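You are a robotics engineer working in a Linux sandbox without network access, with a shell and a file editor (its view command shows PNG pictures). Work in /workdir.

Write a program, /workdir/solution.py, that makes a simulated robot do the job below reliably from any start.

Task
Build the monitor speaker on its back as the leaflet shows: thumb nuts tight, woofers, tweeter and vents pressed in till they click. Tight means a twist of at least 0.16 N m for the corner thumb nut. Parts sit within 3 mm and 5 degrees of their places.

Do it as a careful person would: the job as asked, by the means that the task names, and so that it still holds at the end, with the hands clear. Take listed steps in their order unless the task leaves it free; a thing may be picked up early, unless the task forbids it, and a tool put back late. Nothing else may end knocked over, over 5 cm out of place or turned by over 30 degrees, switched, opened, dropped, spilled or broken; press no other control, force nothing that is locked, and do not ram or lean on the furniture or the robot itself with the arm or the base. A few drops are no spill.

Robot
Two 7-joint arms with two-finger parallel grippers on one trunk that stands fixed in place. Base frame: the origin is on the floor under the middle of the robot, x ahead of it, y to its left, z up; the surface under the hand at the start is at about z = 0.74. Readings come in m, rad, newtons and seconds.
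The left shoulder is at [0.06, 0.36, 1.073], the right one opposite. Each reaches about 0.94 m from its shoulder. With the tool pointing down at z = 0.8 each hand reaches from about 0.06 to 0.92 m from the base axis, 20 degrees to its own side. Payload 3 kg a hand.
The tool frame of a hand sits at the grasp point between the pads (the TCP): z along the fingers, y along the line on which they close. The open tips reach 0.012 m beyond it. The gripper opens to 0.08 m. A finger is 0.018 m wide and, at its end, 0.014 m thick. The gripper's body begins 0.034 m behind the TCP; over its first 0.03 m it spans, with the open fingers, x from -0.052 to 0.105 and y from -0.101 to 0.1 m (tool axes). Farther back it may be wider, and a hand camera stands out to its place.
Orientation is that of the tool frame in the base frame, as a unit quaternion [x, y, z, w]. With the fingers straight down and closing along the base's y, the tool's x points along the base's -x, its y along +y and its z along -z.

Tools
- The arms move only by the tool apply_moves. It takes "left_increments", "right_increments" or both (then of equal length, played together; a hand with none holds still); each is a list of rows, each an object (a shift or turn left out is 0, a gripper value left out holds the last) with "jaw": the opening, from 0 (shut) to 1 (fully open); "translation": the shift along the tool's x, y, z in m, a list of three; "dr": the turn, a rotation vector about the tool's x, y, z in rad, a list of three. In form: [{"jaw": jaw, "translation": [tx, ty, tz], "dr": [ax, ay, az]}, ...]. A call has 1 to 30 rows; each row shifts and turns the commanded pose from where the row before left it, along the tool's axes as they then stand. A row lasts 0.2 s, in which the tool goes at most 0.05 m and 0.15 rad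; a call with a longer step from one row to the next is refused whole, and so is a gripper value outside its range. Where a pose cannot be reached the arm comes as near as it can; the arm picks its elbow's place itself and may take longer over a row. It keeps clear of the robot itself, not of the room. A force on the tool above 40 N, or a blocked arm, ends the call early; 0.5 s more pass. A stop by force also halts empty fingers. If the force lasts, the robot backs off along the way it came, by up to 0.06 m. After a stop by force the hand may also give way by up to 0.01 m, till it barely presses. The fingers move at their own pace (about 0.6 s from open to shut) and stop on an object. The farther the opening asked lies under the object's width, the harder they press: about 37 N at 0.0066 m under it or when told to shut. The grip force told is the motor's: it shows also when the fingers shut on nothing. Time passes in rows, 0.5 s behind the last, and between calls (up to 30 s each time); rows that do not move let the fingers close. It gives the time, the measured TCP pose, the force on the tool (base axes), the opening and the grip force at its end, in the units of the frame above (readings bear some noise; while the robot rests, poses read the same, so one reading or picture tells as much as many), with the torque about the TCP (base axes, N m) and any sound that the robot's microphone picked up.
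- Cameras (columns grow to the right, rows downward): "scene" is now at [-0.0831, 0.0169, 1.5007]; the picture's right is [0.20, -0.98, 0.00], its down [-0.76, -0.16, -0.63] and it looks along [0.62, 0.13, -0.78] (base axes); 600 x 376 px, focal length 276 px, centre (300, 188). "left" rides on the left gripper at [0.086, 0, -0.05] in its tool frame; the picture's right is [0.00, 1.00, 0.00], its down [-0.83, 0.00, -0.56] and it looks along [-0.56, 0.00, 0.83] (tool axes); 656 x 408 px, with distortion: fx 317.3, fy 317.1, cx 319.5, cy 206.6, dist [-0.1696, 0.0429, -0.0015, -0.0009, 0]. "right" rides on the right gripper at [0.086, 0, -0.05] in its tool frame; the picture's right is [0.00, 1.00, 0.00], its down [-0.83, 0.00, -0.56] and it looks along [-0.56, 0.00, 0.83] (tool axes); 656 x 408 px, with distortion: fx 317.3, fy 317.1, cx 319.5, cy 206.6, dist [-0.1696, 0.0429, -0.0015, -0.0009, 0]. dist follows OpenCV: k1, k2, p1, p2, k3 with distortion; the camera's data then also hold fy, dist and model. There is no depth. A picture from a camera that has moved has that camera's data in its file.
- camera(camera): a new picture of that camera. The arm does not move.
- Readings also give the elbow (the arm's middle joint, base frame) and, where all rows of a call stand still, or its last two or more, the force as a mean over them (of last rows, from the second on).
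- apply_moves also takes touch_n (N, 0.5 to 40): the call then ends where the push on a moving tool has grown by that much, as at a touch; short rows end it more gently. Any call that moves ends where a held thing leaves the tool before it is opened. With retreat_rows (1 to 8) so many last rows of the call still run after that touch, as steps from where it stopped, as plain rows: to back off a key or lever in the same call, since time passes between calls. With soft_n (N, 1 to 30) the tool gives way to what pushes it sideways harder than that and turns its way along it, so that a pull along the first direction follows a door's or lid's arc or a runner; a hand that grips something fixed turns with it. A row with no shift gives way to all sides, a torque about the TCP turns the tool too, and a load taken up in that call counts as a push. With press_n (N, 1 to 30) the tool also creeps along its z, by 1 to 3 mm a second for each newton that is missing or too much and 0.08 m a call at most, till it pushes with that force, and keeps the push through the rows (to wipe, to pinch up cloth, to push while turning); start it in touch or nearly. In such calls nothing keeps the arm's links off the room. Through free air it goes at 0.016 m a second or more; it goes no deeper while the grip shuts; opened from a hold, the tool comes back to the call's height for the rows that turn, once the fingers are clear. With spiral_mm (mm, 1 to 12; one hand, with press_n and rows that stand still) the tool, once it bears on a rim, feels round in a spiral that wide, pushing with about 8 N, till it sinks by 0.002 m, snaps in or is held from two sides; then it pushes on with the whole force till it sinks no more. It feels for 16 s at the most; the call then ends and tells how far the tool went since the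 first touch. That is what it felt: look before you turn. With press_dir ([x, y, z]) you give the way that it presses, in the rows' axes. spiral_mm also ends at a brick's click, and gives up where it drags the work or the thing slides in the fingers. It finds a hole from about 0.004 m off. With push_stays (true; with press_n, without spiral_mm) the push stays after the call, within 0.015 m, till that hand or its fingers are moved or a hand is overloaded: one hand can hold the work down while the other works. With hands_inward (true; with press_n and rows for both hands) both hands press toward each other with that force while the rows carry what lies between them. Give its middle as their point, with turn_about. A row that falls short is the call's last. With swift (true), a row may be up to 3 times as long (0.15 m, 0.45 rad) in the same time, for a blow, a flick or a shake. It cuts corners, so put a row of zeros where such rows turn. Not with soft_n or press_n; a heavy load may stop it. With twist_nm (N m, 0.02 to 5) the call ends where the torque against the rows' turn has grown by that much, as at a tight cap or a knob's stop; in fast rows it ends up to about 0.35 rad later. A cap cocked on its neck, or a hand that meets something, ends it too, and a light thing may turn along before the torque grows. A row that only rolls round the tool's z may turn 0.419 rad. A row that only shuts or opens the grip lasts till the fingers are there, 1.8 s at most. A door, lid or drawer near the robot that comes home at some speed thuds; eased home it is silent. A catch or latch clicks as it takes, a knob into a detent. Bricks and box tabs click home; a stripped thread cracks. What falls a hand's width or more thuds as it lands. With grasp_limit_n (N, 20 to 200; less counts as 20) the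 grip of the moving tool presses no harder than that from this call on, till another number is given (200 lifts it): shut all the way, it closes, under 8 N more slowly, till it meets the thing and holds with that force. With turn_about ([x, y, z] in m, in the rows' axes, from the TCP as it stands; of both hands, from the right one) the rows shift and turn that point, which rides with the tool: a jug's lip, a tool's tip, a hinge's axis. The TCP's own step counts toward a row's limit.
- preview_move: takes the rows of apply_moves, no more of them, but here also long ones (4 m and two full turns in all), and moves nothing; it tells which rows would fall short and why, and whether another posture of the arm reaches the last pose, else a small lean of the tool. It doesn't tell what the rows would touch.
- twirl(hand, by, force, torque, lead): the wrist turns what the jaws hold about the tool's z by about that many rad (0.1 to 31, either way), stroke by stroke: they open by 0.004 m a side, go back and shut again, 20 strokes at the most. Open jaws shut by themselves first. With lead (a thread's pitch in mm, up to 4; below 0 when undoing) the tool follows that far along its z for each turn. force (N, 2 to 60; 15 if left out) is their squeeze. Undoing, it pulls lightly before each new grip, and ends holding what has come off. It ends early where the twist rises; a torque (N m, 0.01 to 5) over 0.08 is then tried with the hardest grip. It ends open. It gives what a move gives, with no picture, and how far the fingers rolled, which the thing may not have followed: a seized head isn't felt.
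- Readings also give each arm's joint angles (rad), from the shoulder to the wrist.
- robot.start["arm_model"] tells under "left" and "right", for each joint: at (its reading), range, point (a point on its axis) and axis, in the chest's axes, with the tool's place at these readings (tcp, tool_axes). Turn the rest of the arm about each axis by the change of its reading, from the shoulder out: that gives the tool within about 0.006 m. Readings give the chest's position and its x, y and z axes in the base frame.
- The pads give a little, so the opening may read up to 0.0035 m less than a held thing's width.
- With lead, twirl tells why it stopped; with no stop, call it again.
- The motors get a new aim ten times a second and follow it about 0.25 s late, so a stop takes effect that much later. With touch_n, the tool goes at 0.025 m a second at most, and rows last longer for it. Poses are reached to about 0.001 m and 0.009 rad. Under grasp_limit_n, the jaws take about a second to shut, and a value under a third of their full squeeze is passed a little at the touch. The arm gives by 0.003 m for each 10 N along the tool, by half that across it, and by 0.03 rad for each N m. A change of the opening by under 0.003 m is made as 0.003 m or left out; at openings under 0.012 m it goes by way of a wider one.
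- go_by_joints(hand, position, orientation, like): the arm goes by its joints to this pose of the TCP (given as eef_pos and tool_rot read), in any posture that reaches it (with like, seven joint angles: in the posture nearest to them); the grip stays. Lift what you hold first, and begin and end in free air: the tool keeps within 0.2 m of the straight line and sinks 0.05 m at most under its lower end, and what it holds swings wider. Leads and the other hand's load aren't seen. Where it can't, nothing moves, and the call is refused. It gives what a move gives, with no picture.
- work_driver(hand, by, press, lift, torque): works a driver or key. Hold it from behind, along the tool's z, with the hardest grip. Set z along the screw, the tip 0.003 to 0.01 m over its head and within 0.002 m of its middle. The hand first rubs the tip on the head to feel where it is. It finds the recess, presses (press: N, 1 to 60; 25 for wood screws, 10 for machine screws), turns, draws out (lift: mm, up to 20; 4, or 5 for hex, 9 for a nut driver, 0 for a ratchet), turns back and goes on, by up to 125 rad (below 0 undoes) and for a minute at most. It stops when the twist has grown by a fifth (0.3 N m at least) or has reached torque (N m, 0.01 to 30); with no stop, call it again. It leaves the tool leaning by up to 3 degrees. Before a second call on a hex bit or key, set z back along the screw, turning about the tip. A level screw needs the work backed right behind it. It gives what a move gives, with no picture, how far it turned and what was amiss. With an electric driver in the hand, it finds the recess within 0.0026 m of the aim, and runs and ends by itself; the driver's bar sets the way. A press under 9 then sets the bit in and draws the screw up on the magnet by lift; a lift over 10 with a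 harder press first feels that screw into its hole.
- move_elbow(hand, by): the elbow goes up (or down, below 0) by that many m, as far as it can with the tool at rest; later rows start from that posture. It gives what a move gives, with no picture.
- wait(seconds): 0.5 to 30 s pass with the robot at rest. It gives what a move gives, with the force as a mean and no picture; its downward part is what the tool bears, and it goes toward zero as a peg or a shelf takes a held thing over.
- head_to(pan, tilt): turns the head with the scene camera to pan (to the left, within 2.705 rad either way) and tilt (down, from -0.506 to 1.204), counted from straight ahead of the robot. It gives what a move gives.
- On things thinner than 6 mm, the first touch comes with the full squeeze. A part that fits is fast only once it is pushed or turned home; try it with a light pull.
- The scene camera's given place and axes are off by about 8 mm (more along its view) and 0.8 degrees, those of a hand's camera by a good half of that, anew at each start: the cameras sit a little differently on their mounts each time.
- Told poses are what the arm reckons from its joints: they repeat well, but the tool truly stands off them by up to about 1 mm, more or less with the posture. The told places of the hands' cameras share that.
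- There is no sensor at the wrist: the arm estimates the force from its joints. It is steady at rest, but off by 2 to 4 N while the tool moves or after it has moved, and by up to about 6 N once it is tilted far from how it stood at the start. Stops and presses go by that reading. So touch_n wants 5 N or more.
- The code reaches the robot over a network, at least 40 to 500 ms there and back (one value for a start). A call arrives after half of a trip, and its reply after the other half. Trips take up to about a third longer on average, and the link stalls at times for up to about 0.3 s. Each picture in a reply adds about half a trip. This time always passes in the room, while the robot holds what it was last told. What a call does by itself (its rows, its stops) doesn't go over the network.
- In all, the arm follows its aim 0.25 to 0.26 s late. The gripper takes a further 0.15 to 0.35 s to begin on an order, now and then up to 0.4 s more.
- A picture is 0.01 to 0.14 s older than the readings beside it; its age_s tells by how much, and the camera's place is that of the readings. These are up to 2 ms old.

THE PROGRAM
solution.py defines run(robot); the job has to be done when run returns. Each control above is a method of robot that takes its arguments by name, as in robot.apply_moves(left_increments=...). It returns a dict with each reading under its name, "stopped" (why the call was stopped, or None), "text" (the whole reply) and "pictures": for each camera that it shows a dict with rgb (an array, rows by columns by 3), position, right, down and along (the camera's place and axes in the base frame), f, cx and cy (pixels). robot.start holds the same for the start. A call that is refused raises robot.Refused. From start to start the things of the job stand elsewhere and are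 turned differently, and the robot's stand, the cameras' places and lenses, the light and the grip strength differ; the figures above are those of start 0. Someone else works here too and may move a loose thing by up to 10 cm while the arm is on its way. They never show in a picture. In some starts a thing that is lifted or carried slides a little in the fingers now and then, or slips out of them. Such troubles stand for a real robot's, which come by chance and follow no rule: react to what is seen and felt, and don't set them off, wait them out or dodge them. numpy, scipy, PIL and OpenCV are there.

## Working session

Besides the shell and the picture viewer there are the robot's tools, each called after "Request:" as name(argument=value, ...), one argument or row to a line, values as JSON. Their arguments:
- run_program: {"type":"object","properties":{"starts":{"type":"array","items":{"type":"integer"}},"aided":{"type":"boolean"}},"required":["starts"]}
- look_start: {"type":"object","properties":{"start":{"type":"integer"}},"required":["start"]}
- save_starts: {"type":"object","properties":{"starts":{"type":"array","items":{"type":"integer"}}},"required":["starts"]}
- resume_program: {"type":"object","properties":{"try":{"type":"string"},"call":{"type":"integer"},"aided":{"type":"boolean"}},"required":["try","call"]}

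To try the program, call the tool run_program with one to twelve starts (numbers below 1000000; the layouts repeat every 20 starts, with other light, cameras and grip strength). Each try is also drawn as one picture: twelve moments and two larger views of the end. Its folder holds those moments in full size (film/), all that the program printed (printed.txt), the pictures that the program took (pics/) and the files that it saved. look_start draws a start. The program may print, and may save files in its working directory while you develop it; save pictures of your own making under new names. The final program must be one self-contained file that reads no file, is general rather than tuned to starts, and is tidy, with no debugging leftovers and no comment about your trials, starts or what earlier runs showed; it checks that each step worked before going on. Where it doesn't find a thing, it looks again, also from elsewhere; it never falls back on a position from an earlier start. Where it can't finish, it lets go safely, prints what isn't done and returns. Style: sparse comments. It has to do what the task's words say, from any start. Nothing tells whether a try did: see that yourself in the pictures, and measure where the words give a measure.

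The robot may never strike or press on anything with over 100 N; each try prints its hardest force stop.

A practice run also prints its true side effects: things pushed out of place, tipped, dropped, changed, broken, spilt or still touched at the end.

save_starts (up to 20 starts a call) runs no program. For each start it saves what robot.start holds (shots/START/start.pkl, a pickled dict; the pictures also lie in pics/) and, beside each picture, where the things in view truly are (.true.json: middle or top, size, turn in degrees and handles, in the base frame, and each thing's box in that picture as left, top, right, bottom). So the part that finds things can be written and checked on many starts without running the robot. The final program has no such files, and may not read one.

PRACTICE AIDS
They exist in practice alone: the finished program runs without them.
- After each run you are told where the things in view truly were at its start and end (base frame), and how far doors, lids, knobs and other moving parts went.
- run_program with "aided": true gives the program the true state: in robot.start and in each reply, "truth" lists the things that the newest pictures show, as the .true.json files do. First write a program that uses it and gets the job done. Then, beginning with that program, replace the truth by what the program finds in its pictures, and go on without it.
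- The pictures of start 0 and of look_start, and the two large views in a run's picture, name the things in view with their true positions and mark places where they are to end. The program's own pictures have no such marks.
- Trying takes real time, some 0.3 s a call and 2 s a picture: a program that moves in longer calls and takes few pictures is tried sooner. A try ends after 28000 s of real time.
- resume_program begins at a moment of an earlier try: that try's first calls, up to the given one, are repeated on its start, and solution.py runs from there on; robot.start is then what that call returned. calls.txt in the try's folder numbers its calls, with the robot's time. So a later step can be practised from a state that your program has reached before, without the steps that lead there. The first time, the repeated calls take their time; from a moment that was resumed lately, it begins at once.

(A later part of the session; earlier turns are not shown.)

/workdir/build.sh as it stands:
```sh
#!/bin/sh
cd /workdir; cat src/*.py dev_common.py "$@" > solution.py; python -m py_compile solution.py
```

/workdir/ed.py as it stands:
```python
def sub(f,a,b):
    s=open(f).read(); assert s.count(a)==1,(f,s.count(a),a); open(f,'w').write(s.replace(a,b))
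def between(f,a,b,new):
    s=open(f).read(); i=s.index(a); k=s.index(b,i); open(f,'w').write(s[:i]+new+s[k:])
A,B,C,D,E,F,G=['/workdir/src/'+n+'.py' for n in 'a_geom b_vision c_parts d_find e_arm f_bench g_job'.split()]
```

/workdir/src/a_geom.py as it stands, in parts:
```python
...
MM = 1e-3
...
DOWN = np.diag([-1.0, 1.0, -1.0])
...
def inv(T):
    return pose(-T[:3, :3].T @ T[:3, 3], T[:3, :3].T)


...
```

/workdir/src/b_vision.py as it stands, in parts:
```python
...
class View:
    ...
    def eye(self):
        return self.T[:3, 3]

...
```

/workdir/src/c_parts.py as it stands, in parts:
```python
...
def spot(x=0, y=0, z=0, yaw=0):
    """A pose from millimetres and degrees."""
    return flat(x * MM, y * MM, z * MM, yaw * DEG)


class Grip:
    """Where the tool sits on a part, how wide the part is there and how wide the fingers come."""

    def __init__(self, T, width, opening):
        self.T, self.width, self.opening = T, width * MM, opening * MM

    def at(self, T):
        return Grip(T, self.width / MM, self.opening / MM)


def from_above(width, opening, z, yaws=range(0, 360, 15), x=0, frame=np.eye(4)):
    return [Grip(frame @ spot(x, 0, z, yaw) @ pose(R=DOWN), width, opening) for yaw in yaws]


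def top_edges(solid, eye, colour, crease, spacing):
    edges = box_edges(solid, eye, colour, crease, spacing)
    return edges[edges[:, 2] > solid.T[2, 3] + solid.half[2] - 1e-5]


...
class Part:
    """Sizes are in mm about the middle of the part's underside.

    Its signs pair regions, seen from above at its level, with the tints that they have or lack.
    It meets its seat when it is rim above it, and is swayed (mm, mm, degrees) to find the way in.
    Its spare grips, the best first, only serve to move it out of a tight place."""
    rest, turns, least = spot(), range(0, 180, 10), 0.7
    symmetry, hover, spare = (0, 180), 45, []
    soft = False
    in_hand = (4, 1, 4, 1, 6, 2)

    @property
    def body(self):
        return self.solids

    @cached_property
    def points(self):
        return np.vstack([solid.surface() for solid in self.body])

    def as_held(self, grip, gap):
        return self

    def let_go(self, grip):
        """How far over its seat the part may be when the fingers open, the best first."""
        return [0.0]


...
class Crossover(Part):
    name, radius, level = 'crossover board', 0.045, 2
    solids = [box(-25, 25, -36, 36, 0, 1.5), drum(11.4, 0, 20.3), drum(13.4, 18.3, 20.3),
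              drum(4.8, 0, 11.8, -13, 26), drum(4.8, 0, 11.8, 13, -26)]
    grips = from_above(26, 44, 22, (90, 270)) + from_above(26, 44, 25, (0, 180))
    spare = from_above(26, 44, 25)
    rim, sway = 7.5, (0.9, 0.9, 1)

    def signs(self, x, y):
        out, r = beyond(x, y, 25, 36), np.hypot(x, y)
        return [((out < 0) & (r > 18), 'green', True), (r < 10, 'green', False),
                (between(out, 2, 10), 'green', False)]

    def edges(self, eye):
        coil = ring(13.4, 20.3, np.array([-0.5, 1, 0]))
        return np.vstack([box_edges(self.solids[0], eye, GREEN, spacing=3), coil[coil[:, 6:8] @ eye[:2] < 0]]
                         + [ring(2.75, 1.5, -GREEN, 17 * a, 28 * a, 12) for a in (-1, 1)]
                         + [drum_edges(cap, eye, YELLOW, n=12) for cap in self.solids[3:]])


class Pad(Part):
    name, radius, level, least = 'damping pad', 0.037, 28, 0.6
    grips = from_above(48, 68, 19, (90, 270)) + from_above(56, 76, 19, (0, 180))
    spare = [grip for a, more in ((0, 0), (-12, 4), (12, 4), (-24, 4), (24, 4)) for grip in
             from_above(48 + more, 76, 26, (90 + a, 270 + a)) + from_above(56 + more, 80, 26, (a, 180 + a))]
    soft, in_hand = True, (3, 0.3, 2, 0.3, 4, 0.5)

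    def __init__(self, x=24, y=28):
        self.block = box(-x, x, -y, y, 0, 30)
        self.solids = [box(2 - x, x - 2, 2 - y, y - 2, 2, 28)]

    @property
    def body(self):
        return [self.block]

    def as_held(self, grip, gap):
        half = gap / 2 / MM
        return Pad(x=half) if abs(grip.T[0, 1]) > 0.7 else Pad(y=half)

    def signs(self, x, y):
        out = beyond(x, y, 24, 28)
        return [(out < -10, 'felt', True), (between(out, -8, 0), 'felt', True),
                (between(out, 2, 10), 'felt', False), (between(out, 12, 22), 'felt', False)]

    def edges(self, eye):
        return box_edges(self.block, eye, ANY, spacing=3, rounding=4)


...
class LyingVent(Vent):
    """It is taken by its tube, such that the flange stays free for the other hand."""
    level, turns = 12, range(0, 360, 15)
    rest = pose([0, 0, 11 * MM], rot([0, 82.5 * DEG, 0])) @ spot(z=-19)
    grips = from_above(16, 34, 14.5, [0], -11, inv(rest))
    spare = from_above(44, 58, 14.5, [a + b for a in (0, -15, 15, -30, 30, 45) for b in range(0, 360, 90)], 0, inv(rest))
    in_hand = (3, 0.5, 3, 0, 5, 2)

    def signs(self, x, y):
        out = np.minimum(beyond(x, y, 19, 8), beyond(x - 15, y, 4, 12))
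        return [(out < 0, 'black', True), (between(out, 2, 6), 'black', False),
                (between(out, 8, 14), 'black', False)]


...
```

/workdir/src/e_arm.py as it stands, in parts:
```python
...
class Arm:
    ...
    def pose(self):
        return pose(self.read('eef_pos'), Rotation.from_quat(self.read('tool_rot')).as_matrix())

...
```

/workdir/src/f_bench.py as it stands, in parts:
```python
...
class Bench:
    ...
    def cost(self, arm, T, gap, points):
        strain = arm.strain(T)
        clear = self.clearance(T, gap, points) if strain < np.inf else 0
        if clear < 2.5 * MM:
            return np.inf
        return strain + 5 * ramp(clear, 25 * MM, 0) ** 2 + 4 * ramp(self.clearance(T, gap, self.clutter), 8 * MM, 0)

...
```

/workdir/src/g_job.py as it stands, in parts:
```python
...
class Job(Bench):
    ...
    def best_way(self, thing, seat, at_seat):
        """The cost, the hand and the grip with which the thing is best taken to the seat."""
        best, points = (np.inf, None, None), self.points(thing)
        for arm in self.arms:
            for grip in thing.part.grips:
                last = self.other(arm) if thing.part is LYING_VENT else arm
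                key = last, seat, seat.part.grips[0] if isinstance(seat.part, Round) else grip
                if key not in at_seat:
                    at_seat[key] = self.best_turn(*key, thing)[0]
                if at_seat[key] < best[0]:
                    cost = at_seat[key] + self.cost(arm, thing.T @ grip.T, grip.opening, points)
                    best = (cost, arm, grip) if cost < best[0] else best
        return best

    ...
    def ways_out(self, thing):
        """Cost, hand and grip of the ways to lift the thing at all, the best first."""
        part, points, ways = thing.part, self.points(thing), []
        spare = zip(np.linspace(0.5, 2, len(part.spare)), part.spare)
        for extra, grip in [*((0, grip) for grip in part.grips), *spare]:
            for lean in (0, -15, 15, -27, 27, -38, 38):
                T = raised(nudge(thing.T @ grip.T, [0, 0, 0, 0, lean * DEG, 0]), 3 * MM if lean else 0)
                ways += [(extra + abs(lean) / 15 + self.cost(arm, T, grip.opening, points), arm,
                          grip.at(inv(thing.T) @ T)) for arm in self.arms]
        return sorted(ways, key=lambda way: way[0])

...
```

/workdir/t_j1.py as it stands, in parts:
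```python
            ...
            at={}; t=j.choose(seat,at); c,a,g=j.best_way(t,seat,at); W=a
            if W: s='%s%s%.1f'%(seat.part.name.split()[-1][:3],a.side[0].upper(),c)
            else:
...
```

```bash
cd /workdir && python - <<'E'
from ed import *
between(C,"class Grip:","def top_edges(",'''class Grip:
    """Where the tool sits on a part, how wide the part is there, how wide the fingers come, and how poor it is."""

    def __init__(self, T, width, opening, cost=0):
        self.T, self.width, self.opening, self.cost = T, width * MM, opening * MM, cost

    def at(self, T):
        return Grip(T, self.width / MM, self.opening / MM, self.cost)


def from_above(width, opening, z, yaws=range(0, 360, 15), x=0, frame=np.eye(4), cost=0):
    return [Grip(frame @ spot(x, 0, z, yaw) @ pose(R=DOWN), width, opening, cost) for yaw in yaws]


''')
between(C,"    grips = from_above(48, 68, 19","    soft, in_hand",'''    grips = [grip for z, cost in ((19, 0), (24, 2)) for grip in
             from_above(48, 68, z, (90, 270), cost=cost) + from_above(56, 76, z, (0, 180), cost=cost)]
    spare = [grip for a in (-12, 12, -24, 24) for grip in
             from_above(52, 76, 26, (90 + a, 270 + a), cost=abs(a) / 12)
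             + from_above(60, 80, 26, (a, 180 + a), cost=abs(a) / 12)]
''')
sub(C,"    spare = from_above(26, 44, 25)\n","    spare = from_above(26, 44, 25, cost=1)\n")
sub(C,"    spare = from_above(44, 58, 14.5, [a + b for a in (0, -15, 15, -30, 30, 45) for b in range(0, 360, 90)], 0, inv(rest))\n",
"""    spare = from_above(44, 58, 14.5, range(0, 360, 90), 0, inv(rest), 0.5) + from_above(44, 58, 14.5, frame=inv(rest), cost=1.5)
""")
sub(C,"Its spare grips, the best first, only serve","Its spare grips only serve")
sub(G,"cost = at_seat[key] + self.cost(arm, thing.T","cost = at_seat[key] + grip.cost + self.cost(arm, thing.T")
sub(G,"""        spare = zip(np.linspace(0.5, 2, len(part.spare)), part.spare)
        for extra, grip in [*((0, grip) for grip in part.grips), *spare]:""","""        for grip in part.grips + part.spare:""")
sub(G,"ways += [(extra + abs","ways += [(grip.cost + abs")
E
sed -i "s/s='%s%s%.1f'%(seat.part.name.split()\[-1\]\[:3\],a.side\[0\].upper(),c)/s='%s%s%.1f%s'%(seat.part.name.split()[-1][:3],a.side[0].upper(),c,'^'*(g.cost>0))/" t_j1.py
./build.sh; (python t_j1.py 0 1 2 3 4 5 > v/j1.txt 2>&1 & python t_j1.py 6 7 8 9 10 11 > v/j2.txt 2>&1; wait); cat v/j1.txt v/j2.txt | cut -c1-250; cat t_cal2.py | head -30
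```

```text
0 22 boaL0.0 RELAY(damping pad left cl20.6 w60 lean27 [0.6  0.22]->[0.66 0.28]) padR6.4^ boaL3.7h0w30 boaL2.2h0w-40 boaL0.9h0w0 boaL0.8h0w0 bafL0.6 nutR1.0 nutR1.2 nutL1.3 nutR1.0 tweR0.6 venR1.3 RELAY(bass vent right cl20.9 w44 lean0 [ 0.4  -0.14]->
1 23 boaL0.3 padR3.2 padR6.5 boaL4.2h0w0 boaL2.4h0w0 boaL8.4h36w30 boaL0.5h0w30 bafR0.4 nutR1.8 nutL2.0 nutL1.3 nutR1.4 tweL0.4 venL5.4 RELAY(bass vent right cl19.9 w44 lean15 [ 0.69 -0.16]->[ 0.66 -0.22]) wooR0.8 wooR0.4 10s
2 27 boaR0.3 padR5.6 padL5.7^ boaL4.5h0w10 boaL3.9h0w-0 boaR1.7h0w0 boaL0.8h0w-10 bafR0.5 nutR3.4 nutR1.0 nutR1.8 nutR1.6 tweR0.2 venR2.2 venR3.1 wooR0.4 wooR0.3 8s
3 24 boaL0.6 padL8.1^ padR2.9 boaL4.0h0w-0 boaL2.4h0w-0 boaL7.9h36w40 boaL0.5h0w30 bafL0.3 nutR1.8 nutL2.6 nutR1.0 nutR1.0 tweL0.3 venL5.8 RELAY(bass vent right cl29.4 w44 lean15 [ 0.51 -0.1 ]->[ 0.5  -0.15]) wooR1.0 wooR0.4 8s
4 25 boaL0.2 padL3.2 FAIL(damping pad) RELAY(early thumb nut right cl10.3 w22 lean15 [0.77 0.02]->[ 0.68 -0.1 ]) boaL3.8h0w40 boaL2.3h0w30 boaL0.8h0w0 boaL0.7h0w-10 bafL0.4 nutL2.0 nutL1.1 nutR2.1 nutL2.7 tweL3.0 venR1.2 venR2.2 wooR1.3 RELAY(woofer 
     damping pad at [0.8  0.34] seat [0.65 0.24]: {('l', 0): inf, ('l', 1): inf, ('l', 2): inf, ('l', 3): inf, ('l', 4): inf, ('l', 5): inf, ('l', 6): 3.4, ('l', 7): 3.4, ('r', 0): inf, ('r', 1): inf, ('r', 2): inf, ('r', 3): inf, ('r', 4): inf, ('r'
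5 28 boaL1.8 padR6.2 padL4.4 boaL4.1h0w0 boaL3.8h0w0 boaL2.2h0w30 boaL0.6h0w20 bafL0.3 nutL1.1 nutL1.0 nutR1.0 nutR1.2 tweR0.2 venR1.1 venR1.0 wooR1.1 wooR1.1 8s
6 29 boaR0.2 padL3.0 padL3.6 boaL3.9h0w30 boaL3.6h0w30 boaL1.0h0w0 boaL0.9h0w0 bafL0.5 RELAY(thumb nut right cl9.9 w22 lean15 [ 0.67 -0.09]->[ 0.64 -0.12]) nutR1.0 nutL1.0 nutL1.2 tweR1.0 venR1.2 venL1.5 wooR0.1 wooL3.6 10s
7 30 boaL0.4 padL2.6 padL3.6 boaL4.1h0w-10 boaL3.9h0w-10 boaL0.6h0w30 boaL0.6h0w20 bafL0.2 nutL1.5 nutL1.2 nutR1.0 nutR1.3 tweL0.0 venR1.5 venR2.2 wooL1.2 wooR0.8 7s
8 33 boaL0.2 padL3.1 FAIL(damping pad) RELAY(early thumb nut left cl11.9 w22 lean15 [ 0.57 -0.05]->[ 0.54 -0.1 ]) RELAY(early bass vent left cl10.7 w44 lean0 [0.67 0.06]->[ 0.46 -0.06]) boaL3.7h0w30 boaL3.6h0w30 boaL0.8h0w0 boaL0.8h0w0 bafL0.5 nutR1.
     damping pad at [0.69 0.25] seat [0.57 0.16]: {('l', 0): inf, ('l', 1): inf, ('l', 2): inf, ('l', 3): inf, ('l', 4): inf, ('l', 5): inf, ('l', 6): inf, ('l', 7): inf, ('r', 0): inf, ('r', 1): inf, ('r', 2): inf, ('r', 3): inf, ('r', 4): inf, ('r'
9 34 boaR1.7 padL2.8 padL5.4 boaL3.9h0w0 boaL2.4h0w0 boaL2.3h0w50 boaL0.7h0w-20 bafL0.4 nutL1.0 nutL1.5 nutR1.0 nutL1.1 tweR0.5 venR1.4 venR1.3 wooL0.2 wooR0.4 8s
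10 36 boaR0.2 padL3.5 padR2.7 boaL4.0h0w0 boaL3.8h0w0 boaL0.9h0w20 boaL0.5h0w50 bafR0.4 nutR1.2 nutL1.4 nutL4.2 nutR1.2 tweL0.0 venR1.3 venR2.6 wooR0.3 wooR0.9 10s
11 39 boaL0.8 padL5.5 padL3.1 boaL3.8h0w30 boaL2.6h0w30 boaL0.9h0w0 boaL0.8h0w0 bafL0.5 nutR1.3 nutR1.0 nutL3.5 nutL1.2 tweR4.6 venR1.4 RELAY(bass vent right cl18.7 w16 lean15 [ 0.77 -0.06]->[ 0.69 -0.12]) wooL0.1 wooL0.1 9s
from lib import *
for f in DATA:
    d=pickle.load(open(f,'rb')); b=truth(d,'front baffle')[0]; T0=flat(*b['centre'][:2],BAFFLE_REST,b['yaw']*DEG); out={}
    for side in('left','right'):
        V=[View(v['pic'],None,v['tool'],v['gap']) for v in d['views'] if v['side']==side and v['tag']=='calib']
        F=[locate(v,Baffle(),T0,0.016,2*DEG,FREE) for v in V]
        fx,T,w=calibrate([x for x in F if x.share>0.75])
        for v in V: v.T=v.told@fx
        F=[locate(v,Baffle(),T,0.004,0,FREE) for v in V]
        fx,T,w=calibrate(F); out[side]=fx
        S=[View(v['pic'],fx,v['tool'],v['gap']) for v in d['views'] if v['side']==side and v['tag']=='survey']
        out[side+'_white']=np.median([s.white for s in S],0)
        for v in V: v.T=v.told@fx
        P=np.array([fit([v],Baffle(),T,FREE).T[:3,3] for v in V])
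        print(f[-16:-9],side[0],np.array([x.share for x in F]),fx[:3,3]*1e3,rotvec(fx[:3,:3])/DEG,'err',(T[:3,3]-T0[:3,3])*1e3,'worst %.2f'%w,'sd',P.std(0)*1e3,[int(s.white[1]) for s in S])
    pickle.dump(out,open(f.replace('data.pkl','fix.pkl'),'wb'))
```

```bash
cd /workdir && ls && wc -l src/*.py
```

```text
__pycache__
base0.py
build.sh
dbg.py
dev_collect.py
dev_common.py
dev_r.py
dev_x1.py
dev_x2.py
dev_x3.py
dev_x4.py
dev_x5.py
dev_x6.py
dump.py
ed.py
fix0.pkl
lib.py
mont.py
pfit.py
pics
runs
shots
show.py
solution.py
src
start0
t_b1.py
t_c1.py
t_cal.py
t_cal2.py
t_f1.py
t_f2.py
t_fr.py
t_fr2.py
t_h1.py
t_h2.py
t_j1.py
t_j2.py
t_k1.py
t_k2.py
t_l1.py
t_l2.py
t_l3.py
t_n1.py
t_o1.py
t_p1.py
t_p2.py
t_p3.py
t_reach.py
t_w1.py
v
vis0.py
   89 src/a_geom.py
  362 src/b_vision.py
  355 src/c_parts.py
  126 src/d_find.py
  221 src/e_arm.py
  241 src/f_bench.py
  409 src/g_job.py
 1803 total
```

```bash
cd /workdir && cat src/g_job.py
```

```text
# ---------------------------------------------------------------- the job

class Job(Bench):
    def build(self):
        self.begin()
        for _ in range(3):
            if not (self.speaker and self.rack):
                self.survey()
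        if not (self.speaker and self.rack):
            raise Trouble('the frame or the rack of boards was not found')
        for step in STEPS:
            if step[0].part is LONG_BOARD:
                self.make_room()
            for seat in sorted(step, key=lambda seat: -self.arms[0].stretch(self.place(seat))):
                self.fill(seat)

    def place(self, seat, yaw=0):
        return self.speaker.T @ seat.T @ spot(yaw=yaw)

    def fill(self, seat):
        for attempts_left in range(5, -1, -1):
            try:
                self.free_hands()
                arm = self.fetch(seat)
                thing = arm.load
                self.mount(arm, seat)
                break
            except Trouble as trouble:
                print(f'{seat.part.name}: {trouble}')
                if not attempts_left:
                    raise
        self.loose.remove(thing)
        self.filled.append(seat)
        self.speaker.part = Speaker(self.filled)

    def free_hands(self):
        for arm in self.arms:
            if arm.load:
                thing = arm.load
                T = self.free_place(arm, thing, arm.grip) if thing.slot is None else self.rack.T @ thing.slot
                if T is None:
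                    raise Trouble(f'there is no room to put the {thing.part.name} down')
                self.set_down(arm, T)

    # ---- getting a part into the right hand

    def best_turn(self, arm, seat, grip, thing):
        """The cost, the yaw and the height of release of the best way into the seat."""
        points = self.points(thing)
        return min((self.cost(arm, raised(self.place(seat, yaw) @ grip.T, height), grip.width + 10 * MM, points)
                    + 2 * k ** 0.5, yaw, height)
                   for yaw in seat.part.symmetry for k, height in enumerate(seat.part.let_go(grip)))

    def best_way(self, thing, seat, at_seat):
        """The cost, the hand and the grip with which the thing is best taken to the seat."""
        best, points = (np.inf, None, None), self.points(thing)
        for arm in self.arms:
            for grip in thing.part.grips:
                last = self.other(arm) if thing.part is LYING_VENT else arm
                key = last, seat, seat.part.grips[0] if isinstance(seat.part, Round) else grip
                if key not in at_seat:
                    at_seat[key] = self.best_turn(*key, thing)[0]
                if at_seat[key] < best[0]:
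                    cost = at_seat[key] + grip.cost + self.cost(arm, thing.T @ grip.T, grip.opening, points)
                    best = (cost, arm, grip) if cost < best[0] else best
        return best

    def choose(self, seat, at_seat):
        """The thing for the seat, with the other empty seats of its kind in mind."""
        things = [thing for thing in self.loose if thing.part.name == seat.part.name]
        things = [thing for thing in things if norm(thing.p - self.place(seat)[:3, 3]) < 0.025] or things
        seats = [seat] + [s for s in SEATS if s.part is seat.part and s is not seat and s not in self.filled]
        if things:
            costs = [[min(self.best_way(thing, s, at_seat)[0], 30) for thing in things] for s in seats[:len(things)]]
            return things[linear_sum_assignment(costs)[1][0]]

    def fetch(self, seat):
        """Gives the hand that then holds a part for the seat."""
        for _ in range(6):
            at_seat = {}
            thing = self.choose(seat, at_seat)
            if not thing:
                self.survey()
                continue
            _, arm, grip = self.best_way(thing, seat, at_seat)
            if not arm:
                self.relay(thing, seat)
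            elif self.pick(arm, thing, grip):
                return self.hand_over(arm) if thing.part is LYING_VENT else arm
        raise Trouble('it was not found')

    @contextmanager
    def ahead(self, seat):
        """Pretends for a while that the steps before the seat's are done."""
        done = [s for s in SEATS[:SEATS.index(seat)] if s.part is not seat.part]
        now = self.speaker.part, self.loose
        self.speaker.part = Speaker({*done, *self.filled})
        self.loose = [thing for thing in self.loose if all(thing.part.name != s.part.name for s in done)]
        yield
        self.speaker.part, self.loose = now

    def ways_out(self, thing):
        """Cost, hand and grip of the ways to lift the thing at all, the best first."""
        part, points, ways = thing.part, self.points(thing), []
        for grip in part.grips + part.spare:
            for lean in (0, -15, 15, -27, 27, -38, 38):
                T = raised(nudge(thing.T @ grip.T, [0, 0, 0, 0, lean * DEG, 0]), 3 * MM if lean else 0)
                ways += [(grip.cost + abs(lean) / 15 + self.cost(arm, T, grip.opening, points), arm,
                          grip.at(inv(thing.T) @ T)) for arm in self.arms]
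        return sorted(ways, key=lambda way: way[0])

    def relay(self, thing, seat):
        """Moves a thing that no hand can take to its seat to a place from which one can."""
        at_seat = {}

        def suits(T):
            before, thing.T = thing.T, T
            with self.ahead(seat):
                cost = self.best_way(thing, seat, at_seat)[0]
            thing.T = before
            return cost < min(at_seat.values()) + 2

        ways = self.ways_out(thing) if thing.slot is None else []
        for cost, arm, grip in ways[:2] + [way for way in ways if way[1] is not ways[0][1]][:2]:
            T = self.free_place(arm, thing, grip, suits) if cost < np.inf else None
            if T is not None:
                if self.pick(arm, thing, grip):
                    self.set_down(arm, T)
                return
        raise Trouble('it is out of reach')

    def make_room(self):
        """Moves those things aside that the walls of the speaker are going to hem in."""
        for seat in [seat for seat in SEATS if isinstance(seat.part, Round)]:
            with self.ahead(seat):
                thing = self.choose(seat, {})
                hemmed = thing and not self.best_way(thing, seat, {})[1]
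                later = self.ways_out(thing)[0][0] if hemmed else 0
            if hemmed and self.ways_out(thing)[0][0] < later - 1:
                try:
                    self.relay(thing, seat)
                except Trouble as trouble:
                    print(f'{seat.part.name}: {trouble}')
                    self.free_hands()

    def hand_over(self, giver):
        """Passes a vent, held by its tube, to the other hand, which takes it by its flange."""
        taker, vent, grip = self.other(giver), giver.load, VENT.grips[0]
        self.travel(giver, upright([0.45, 0, 0.96], -giver.sign * 90 * DEG, [-giver.sign * 42 * DEG, 0, 0]))

        def target():
            z = -vent.T[:3, 2]
            y = unit(np.cross(z, giver.pose[:3, 2]))
            return pose(apply(vent.T, grip.T[:3, 3]), np.c_[np.cross(y, z), y, z])

        self.travel(taker, nudge(target(), [0, 0, -0.07, 0, 0, 0]), grip.opening, alone=False)
        taker.go(nudge(target(), [0, 0, -0.025, 0, 0, 0]), touch_n=10)
        found = locate_held(taker.look(), VENT, vent.T, giver.pose, (4, 2, 4, 2, 8, 2), giver.hand)
        if found.shows(VENT):
            vent.T = found.T
        goal, T = target(), vent.T
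        taker.go(goal, touch_n=8)
        taker.take(vent, grip.at(inv(T) @ goal))
        giver.release()
        vent.part = VENT
        giver.go(nudge(giver.aim, [0, 0, -0.05, 0, 0, 0]), step=0.02)
        self.park(giver)
        return taker

    # ---- putting a part into its seat

    def mount(self, arm, seat):
        part, thing, clicks = seat.part, arm.load, arm.clicks
        yaw, height = self.approach(arm, seat)
        if isinstance(part, Board):
            self.slot_in(arm, seat, yaw, height)
        elif part is PAD:
            arm.lower(raised(self.aim_at(arm, seat, yaw, 14 * MM), -1 * MM))
        elif isinstance(part, Plug):
            self.feel_in(arm, seat, yaw, part.let_go(arm.grip)[0])
        else:
            self.feel_in(arm, seat, yaw, (NUT.start if part is NUT else -1) * MM)
        if part is NUT:
            return self.tighten(arm, seat)
        arm.release()
        arm.rise((60 if part.radius > 0.03 else 30) * MM)
        thing.T = self.place(seat, yaw)
        if isinstance(part, Plug):
            self.press_home(arm, thing, clicks)
        elif not isinstance(part, Board):
            self.inspect(arm, thing, seat, yaw)
        elif height:
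            self.inspect_board(self.other(arm), thing)

    def approach(self, arm, seat):
        """Brings the load high over its seat, and gives the yaw and the height at which to let it go."""
        for _ in range(3):
            cost, yaw, height = self.best_turn(arm, seat, arm.grip, arm.load)
            if cost == np.inf:
                raise Trouble('its seat is out of reach')
            goal = self.place(seat, yaw) @ arm.grip.T
            self.travel(arm, raised(goal, max(SAFE - goal[2, 3], 0.14 if seat.part is BAFFLE else 0)))
            view = arm.look()
            if not isinstance(seat.part, Board):
                self.measure_load(arm, view, 0.55)
            if self.sight(view, self.speaker):
                return yaw, height
            self.look_for(arm, self.speaker)
        raise Trouble('the frame was not found')

    def aim_at(self, arm, seat, yaw, height):
        """Looks again from just over the seat, and sets the load that high over it."""
        arm.go(raised(self.place(seat, yaw) @ arm.grip.T, height + (50 if seat.part is BAFFLE else 8) * MM), touch_n=12)
        view = arm.look()
        self.measure_load(arm, view, 0.72)
        if not self.sight(view, self.speaker):
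            yaw, _ = self.approach(arm, seat)
            arm.go(raised(self.place(seat, yaw) @ arm.grip.T, height + 8 * MM), touch_n=12)
        goal = self.place(seat, yaw) @ arm.grip.T
        arm.settle(raised(goal, height))
        return goal

    def sway_down(self, arm, part, goal, grow):
        """Lowers the load a little past its seat's rim, swaying it. Tells whether it went in."""
        offsets = swaying(part.sway, 24, grow)
        heights = np.linspace(part.rim + 1.5, part.rim - 4.5, len(offsets)) * MM
        if arm.move(*[raised(goal, z) @ off for z, off in zip(heights, offsets)], touch_n=7):
            return True
        for more in (1.2, 2):
            if arm.over(goal) < (part.rim - 2.8) * MM:
                break
            if part is NUT:
                arm.press(8, [np.eye(4)] * 3, spiral_mm=2 * more)
            else:
                arm.press(6, swaying(part.sway, 18, grow * more))
        return arm.over(goal) < (part.rim - 2.8) * MM

    def feel_in(self, arm, seat, yaw, depth):
        """Sets the load in until it is only depth over its seat."""
        part = seat.part
        for grow in (1, 1.3, 1.7):
            if grow > 1:
                yaw, _ = self.approach(arm, seat)
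            goal = self.aim_at(arm, seat, yaw, (part.rim + 4) * MM)
            if self.sway_down(arm, part, goal, grow):
                for _ in range(3):
                    if arm.lower(raised(arm.aim, depth - arm.aim[2, 3] + goal[2, 3])) < 2.5 * MM:
                        return
                    arm.press(6, swaying(part.sway, 12))
                    if arm.over(goal) < depth + 2.5 * MM:
                        return
            arm.rise((part.rim + 10) * MM - arm.over(goal))
        raise Trouble('it did not go in')

    def watch_from(self, arm, T):
        """A pose from which the other hand sees the face of a board that this one holds over T."""
        watcher, points, best = self.other(arm), self.points(arm.load), (np.inf, None)
        limb = np.linspace(arm.shoulder, arm.wrist_point(arm.pose), 20)
        for turn in [side + a for side in (90, 270) for a in range(-60, 61, 10)]:
            yaw = yaw_of(T) + turn * DEG
            for distance in (0.2, 0.24):
                goal = upright([*T[:2, 3], 0.97] - rz(yaw) @ [distance, 0, 0], yaw, rz(yaw) @ [0, -25 * DEG, 0])
                own = np.linspace(watcher.shoulder, watcher.wrist_point(goal), 20)
                apart = np.linalg.norm(own[:, None] - limb, axis=-1).min()
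                cost = watcher.strain(goal) / 2 + (wrap(turn - 90, 180) / 30) ** 2 + 20 * distance \
                    + 3 * ramp(apart, 0.28, 0.18)
                if cost < best[0] and apart > 0.18 and self.clearance(goal, 0.08, points) > 30 * MM:
                    best = cost, goal
        if best[1] is None:
            raise Trouble('the other hand cannot see the board')
        return best[1]

    def watch(self, arm, T):
        """Measures by the other hand's camera how the board sits. Gives its lower corners' heights over T."""
        view, board = self.other(arm).look(), arm.load
        frame = Thing(self.speaker.part, self.speaker.T)
        found = locate(view, frame.part, frame.T, 5 * MM, 0, (5, 5, 1, 0, 0, 1), self.solids(self.speaker) + arm.hand)
        if not found.shows(frame.part):
            raise Trouble('the frame is not where it was')
        frame.T = found.T
        tool = frame.T @ inv(self.speaker.T) @ arm.pose
        found = locate_held(view, board.part, tool @ inv(arm.grip.T), tool, board.part.in_hand, arm.hand + frame.solids)
        if found.share > 0.5 and found.count >= 30:
            arm.grip = arm.grip.at(inv(found.T) @ tool)
            board.T = arm.pose @ inv(arm.grip.T)
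        return apply(board.T, [[s * board.part.radius, 0, 0] for s in (-1, 1)])[:, 2] - T[2, 3]

    def slot_in(self, arm, seat, yaw, height):
        part = seat.part
        self.travel(self.other(arm), self.watch_from(arm, self.place(seat)), 0.08, alone=False)
        for grow in (1, 1, 1.4, 1.4, 1.8):
            self.watch(arm, self.place(seat))
            arm.settle(raised(self.place(seat, yaw) @ arm.grip.T, (part.rim + 8) * MM))
            self.sight(arm.look(), self.speaker)
            self.watch(arm, self.place(seat))
            goal = self.place(seat, yaw) @ arm.grip.T
            arm.settle(raised(goal, (part.rim + 4) * MM))
            self.sway_down(arm, part, goal, grow)
            if self.watch(arm, self.place(seat)).max() < (part.rim - 2) * MM:
                goal = self.place(seat, yaw) @ arm.grip.T
                arm.go(raised(goal, arm.over(goal) - 1 * MM), touch_n=12)
                for _ in range(3):
                    if arm.lower(raised(goal, height - 2 * MM), 8) < 4 * MM:
                        return
                    arm.press(6, swaying(part.sway, 12, 0.7))
            arm.rise((part.rim + 12) * MM - arm.over(goal))
        raise Trouble('it did not go into its slots')

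    def stroke_room(self, arm, T):
        """The yaw at which a stroke about the pose T begins, and how far it may turn."""
        points, yaw = self.points(self.speaker, arm.load), yaw_and_lean(T)[0]

        def room(way):
            for a in np.arange(1, 19) * 10 * DEG:
                turned = upright(T[:3, 3], yaw + way * a)
                if arm.strain(turned) == np.inf or self.clearance(turned, 32 * MM, points) < 10 * MM:
                    return a - 10 * DEG
            return np.pi

        back, on = room(1), room(-1)
        if back + on < 0.5:
            raise Trouble('there is no room to turn it')
        stroke = min(back + on, 3.2)
        return yaw + stroke * back / (back + on), stroke

    def tighten(self, arm, seat):
        """Runs the nut down with a light grip, twists it home with the hardest, and tries its twist."""
        yaw = yaw_and_lean(arm.pose)[0]
        p = self.place(seat)[:3, 3] + 16 * MM * UP
        first, stroke = self.stroke_room(arm, upright(p, yaw))
        arm.roll(max(0, wrap(yaw - first + stroke / 2) + stroke / 2))
        arm.release()
        for angle in (41, 12, 12):
            arm.settle(upright(p, first - stroke))
            for force in [20] * int(angle / stroke + 1) + [200, 200]:
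                arm.stroke(stroke, force)
                if arm.gap < 15 * MM:
                    arm.jaw(32 * MM, grasp_limit_n=200)
                    raise Trouble('it came off its stud')
            arm.jaw(32 * MM)
            arm.go(upright(p, first - stroke + min(stroke, 1.2)))
            if arm.meets_twist(0.18):
                break
        else:
            self.faults.append('a thumb nut is not tight')
        arm.jaw(32 * MM, grasp_limit_n=200)
        arm.rise(30 * MM)

    @staticmethod
    def check(thing, found, height, aside=np.inf):
        """Objects if the thing was found to stand higher than it should, or off to a side."""
        part, off = thing.part, offset(thing.T, found.T)
        lift = (apply(found.T, part.points) - apply(thing.T, part.points))[:, 2].max()
        print('inspect', part.name, (off / np.repeat([MM, DEG], 3)).round(1), round(lift / MM, 1), round(found.share, 2), found.count)
        if found.shows(part):
            thing.T = found.T
            if lift > height or norm(off[:2]) > aside:
                raise Trouble('it does not sit right')

    def inspect(self, arm, thing, seat, yaw):
        view = arm.look()
        if thing.part is not BAFFLE:
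            self.sight(view, self.speaker)
        thing.T = self.place(seat, yaw)
        self.check(thing, locate(view, thing.part, thing.T, 3 * MM, 0, [3] * 6, self.speaker.solids), 3.2 * MM, 3 * MM)

    def inspect_board(self, watcher, board):
        """For a board that was left to slide the rest of its way down."""
        view, solids = watcher.look(), self.speaker.solids + self.other(watcher).hand
        self.check(board, max((fit(view, board.part, raised(board.T, z), (1, 1, 3, 0.1, 3, 0.1), solids, board.T)
                               for z in np.arange(0, 40, 2) * MM), key=lambda found: found.count), 5 * MM)

    def press_home(self, arm, plug, clicks):
        """Pushes on the flange with both fingertips, harder each time, until it clicks."""
        part, yaw, depth = plug.part, yaw_and_lean(arm.aim)[0], plug.p[2]
        for forces in ((14, 26, 32), (26, 36)):
            self.check(plug, locate(arm.look(), part, plug.T, 3 * MM, 0, (2, 2, 2, 3, 3, 0), self.speaker.solids), 7 * MM)
            goal = upright([*plug.p[:2], depth + (part.top + 12) * MM], yaw)
            arm.go(raised(goal, 12 * MM), opening=part.apart * MM, touch_n=12)
            arm.settle(raised(goal, 8 * MM))
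            arm.lower(goal)
            for force in forces:
                if arm.clicks == clicks:
                    arm.press(force, [np.eye(4)] * 8)
            arm.rise(30 * MM)
            if arm.clicks > clicks:
                return
        self.faults.append(f'a {part.name} did not click')

    def finish(self):
        try:
            self.free_hands()
        except Trouble as trouble:
            print(f'could not put down what was held: {trouble}')
        for arm in self.arms:
            self.park(arm)


def run(robot):
    job = Job(robot)
    try:
        job.build()
    except Trouble as trouble:
        print(f'stopped: {trouble}')
    job.finish()
    faults = job.faults + [f'a {seat.part.name} is not fitted' for seat in SEATS if seat not in job.filled]
    print('not done: ' + '; '.join(faults) if faults else 'the speaker is built')
```

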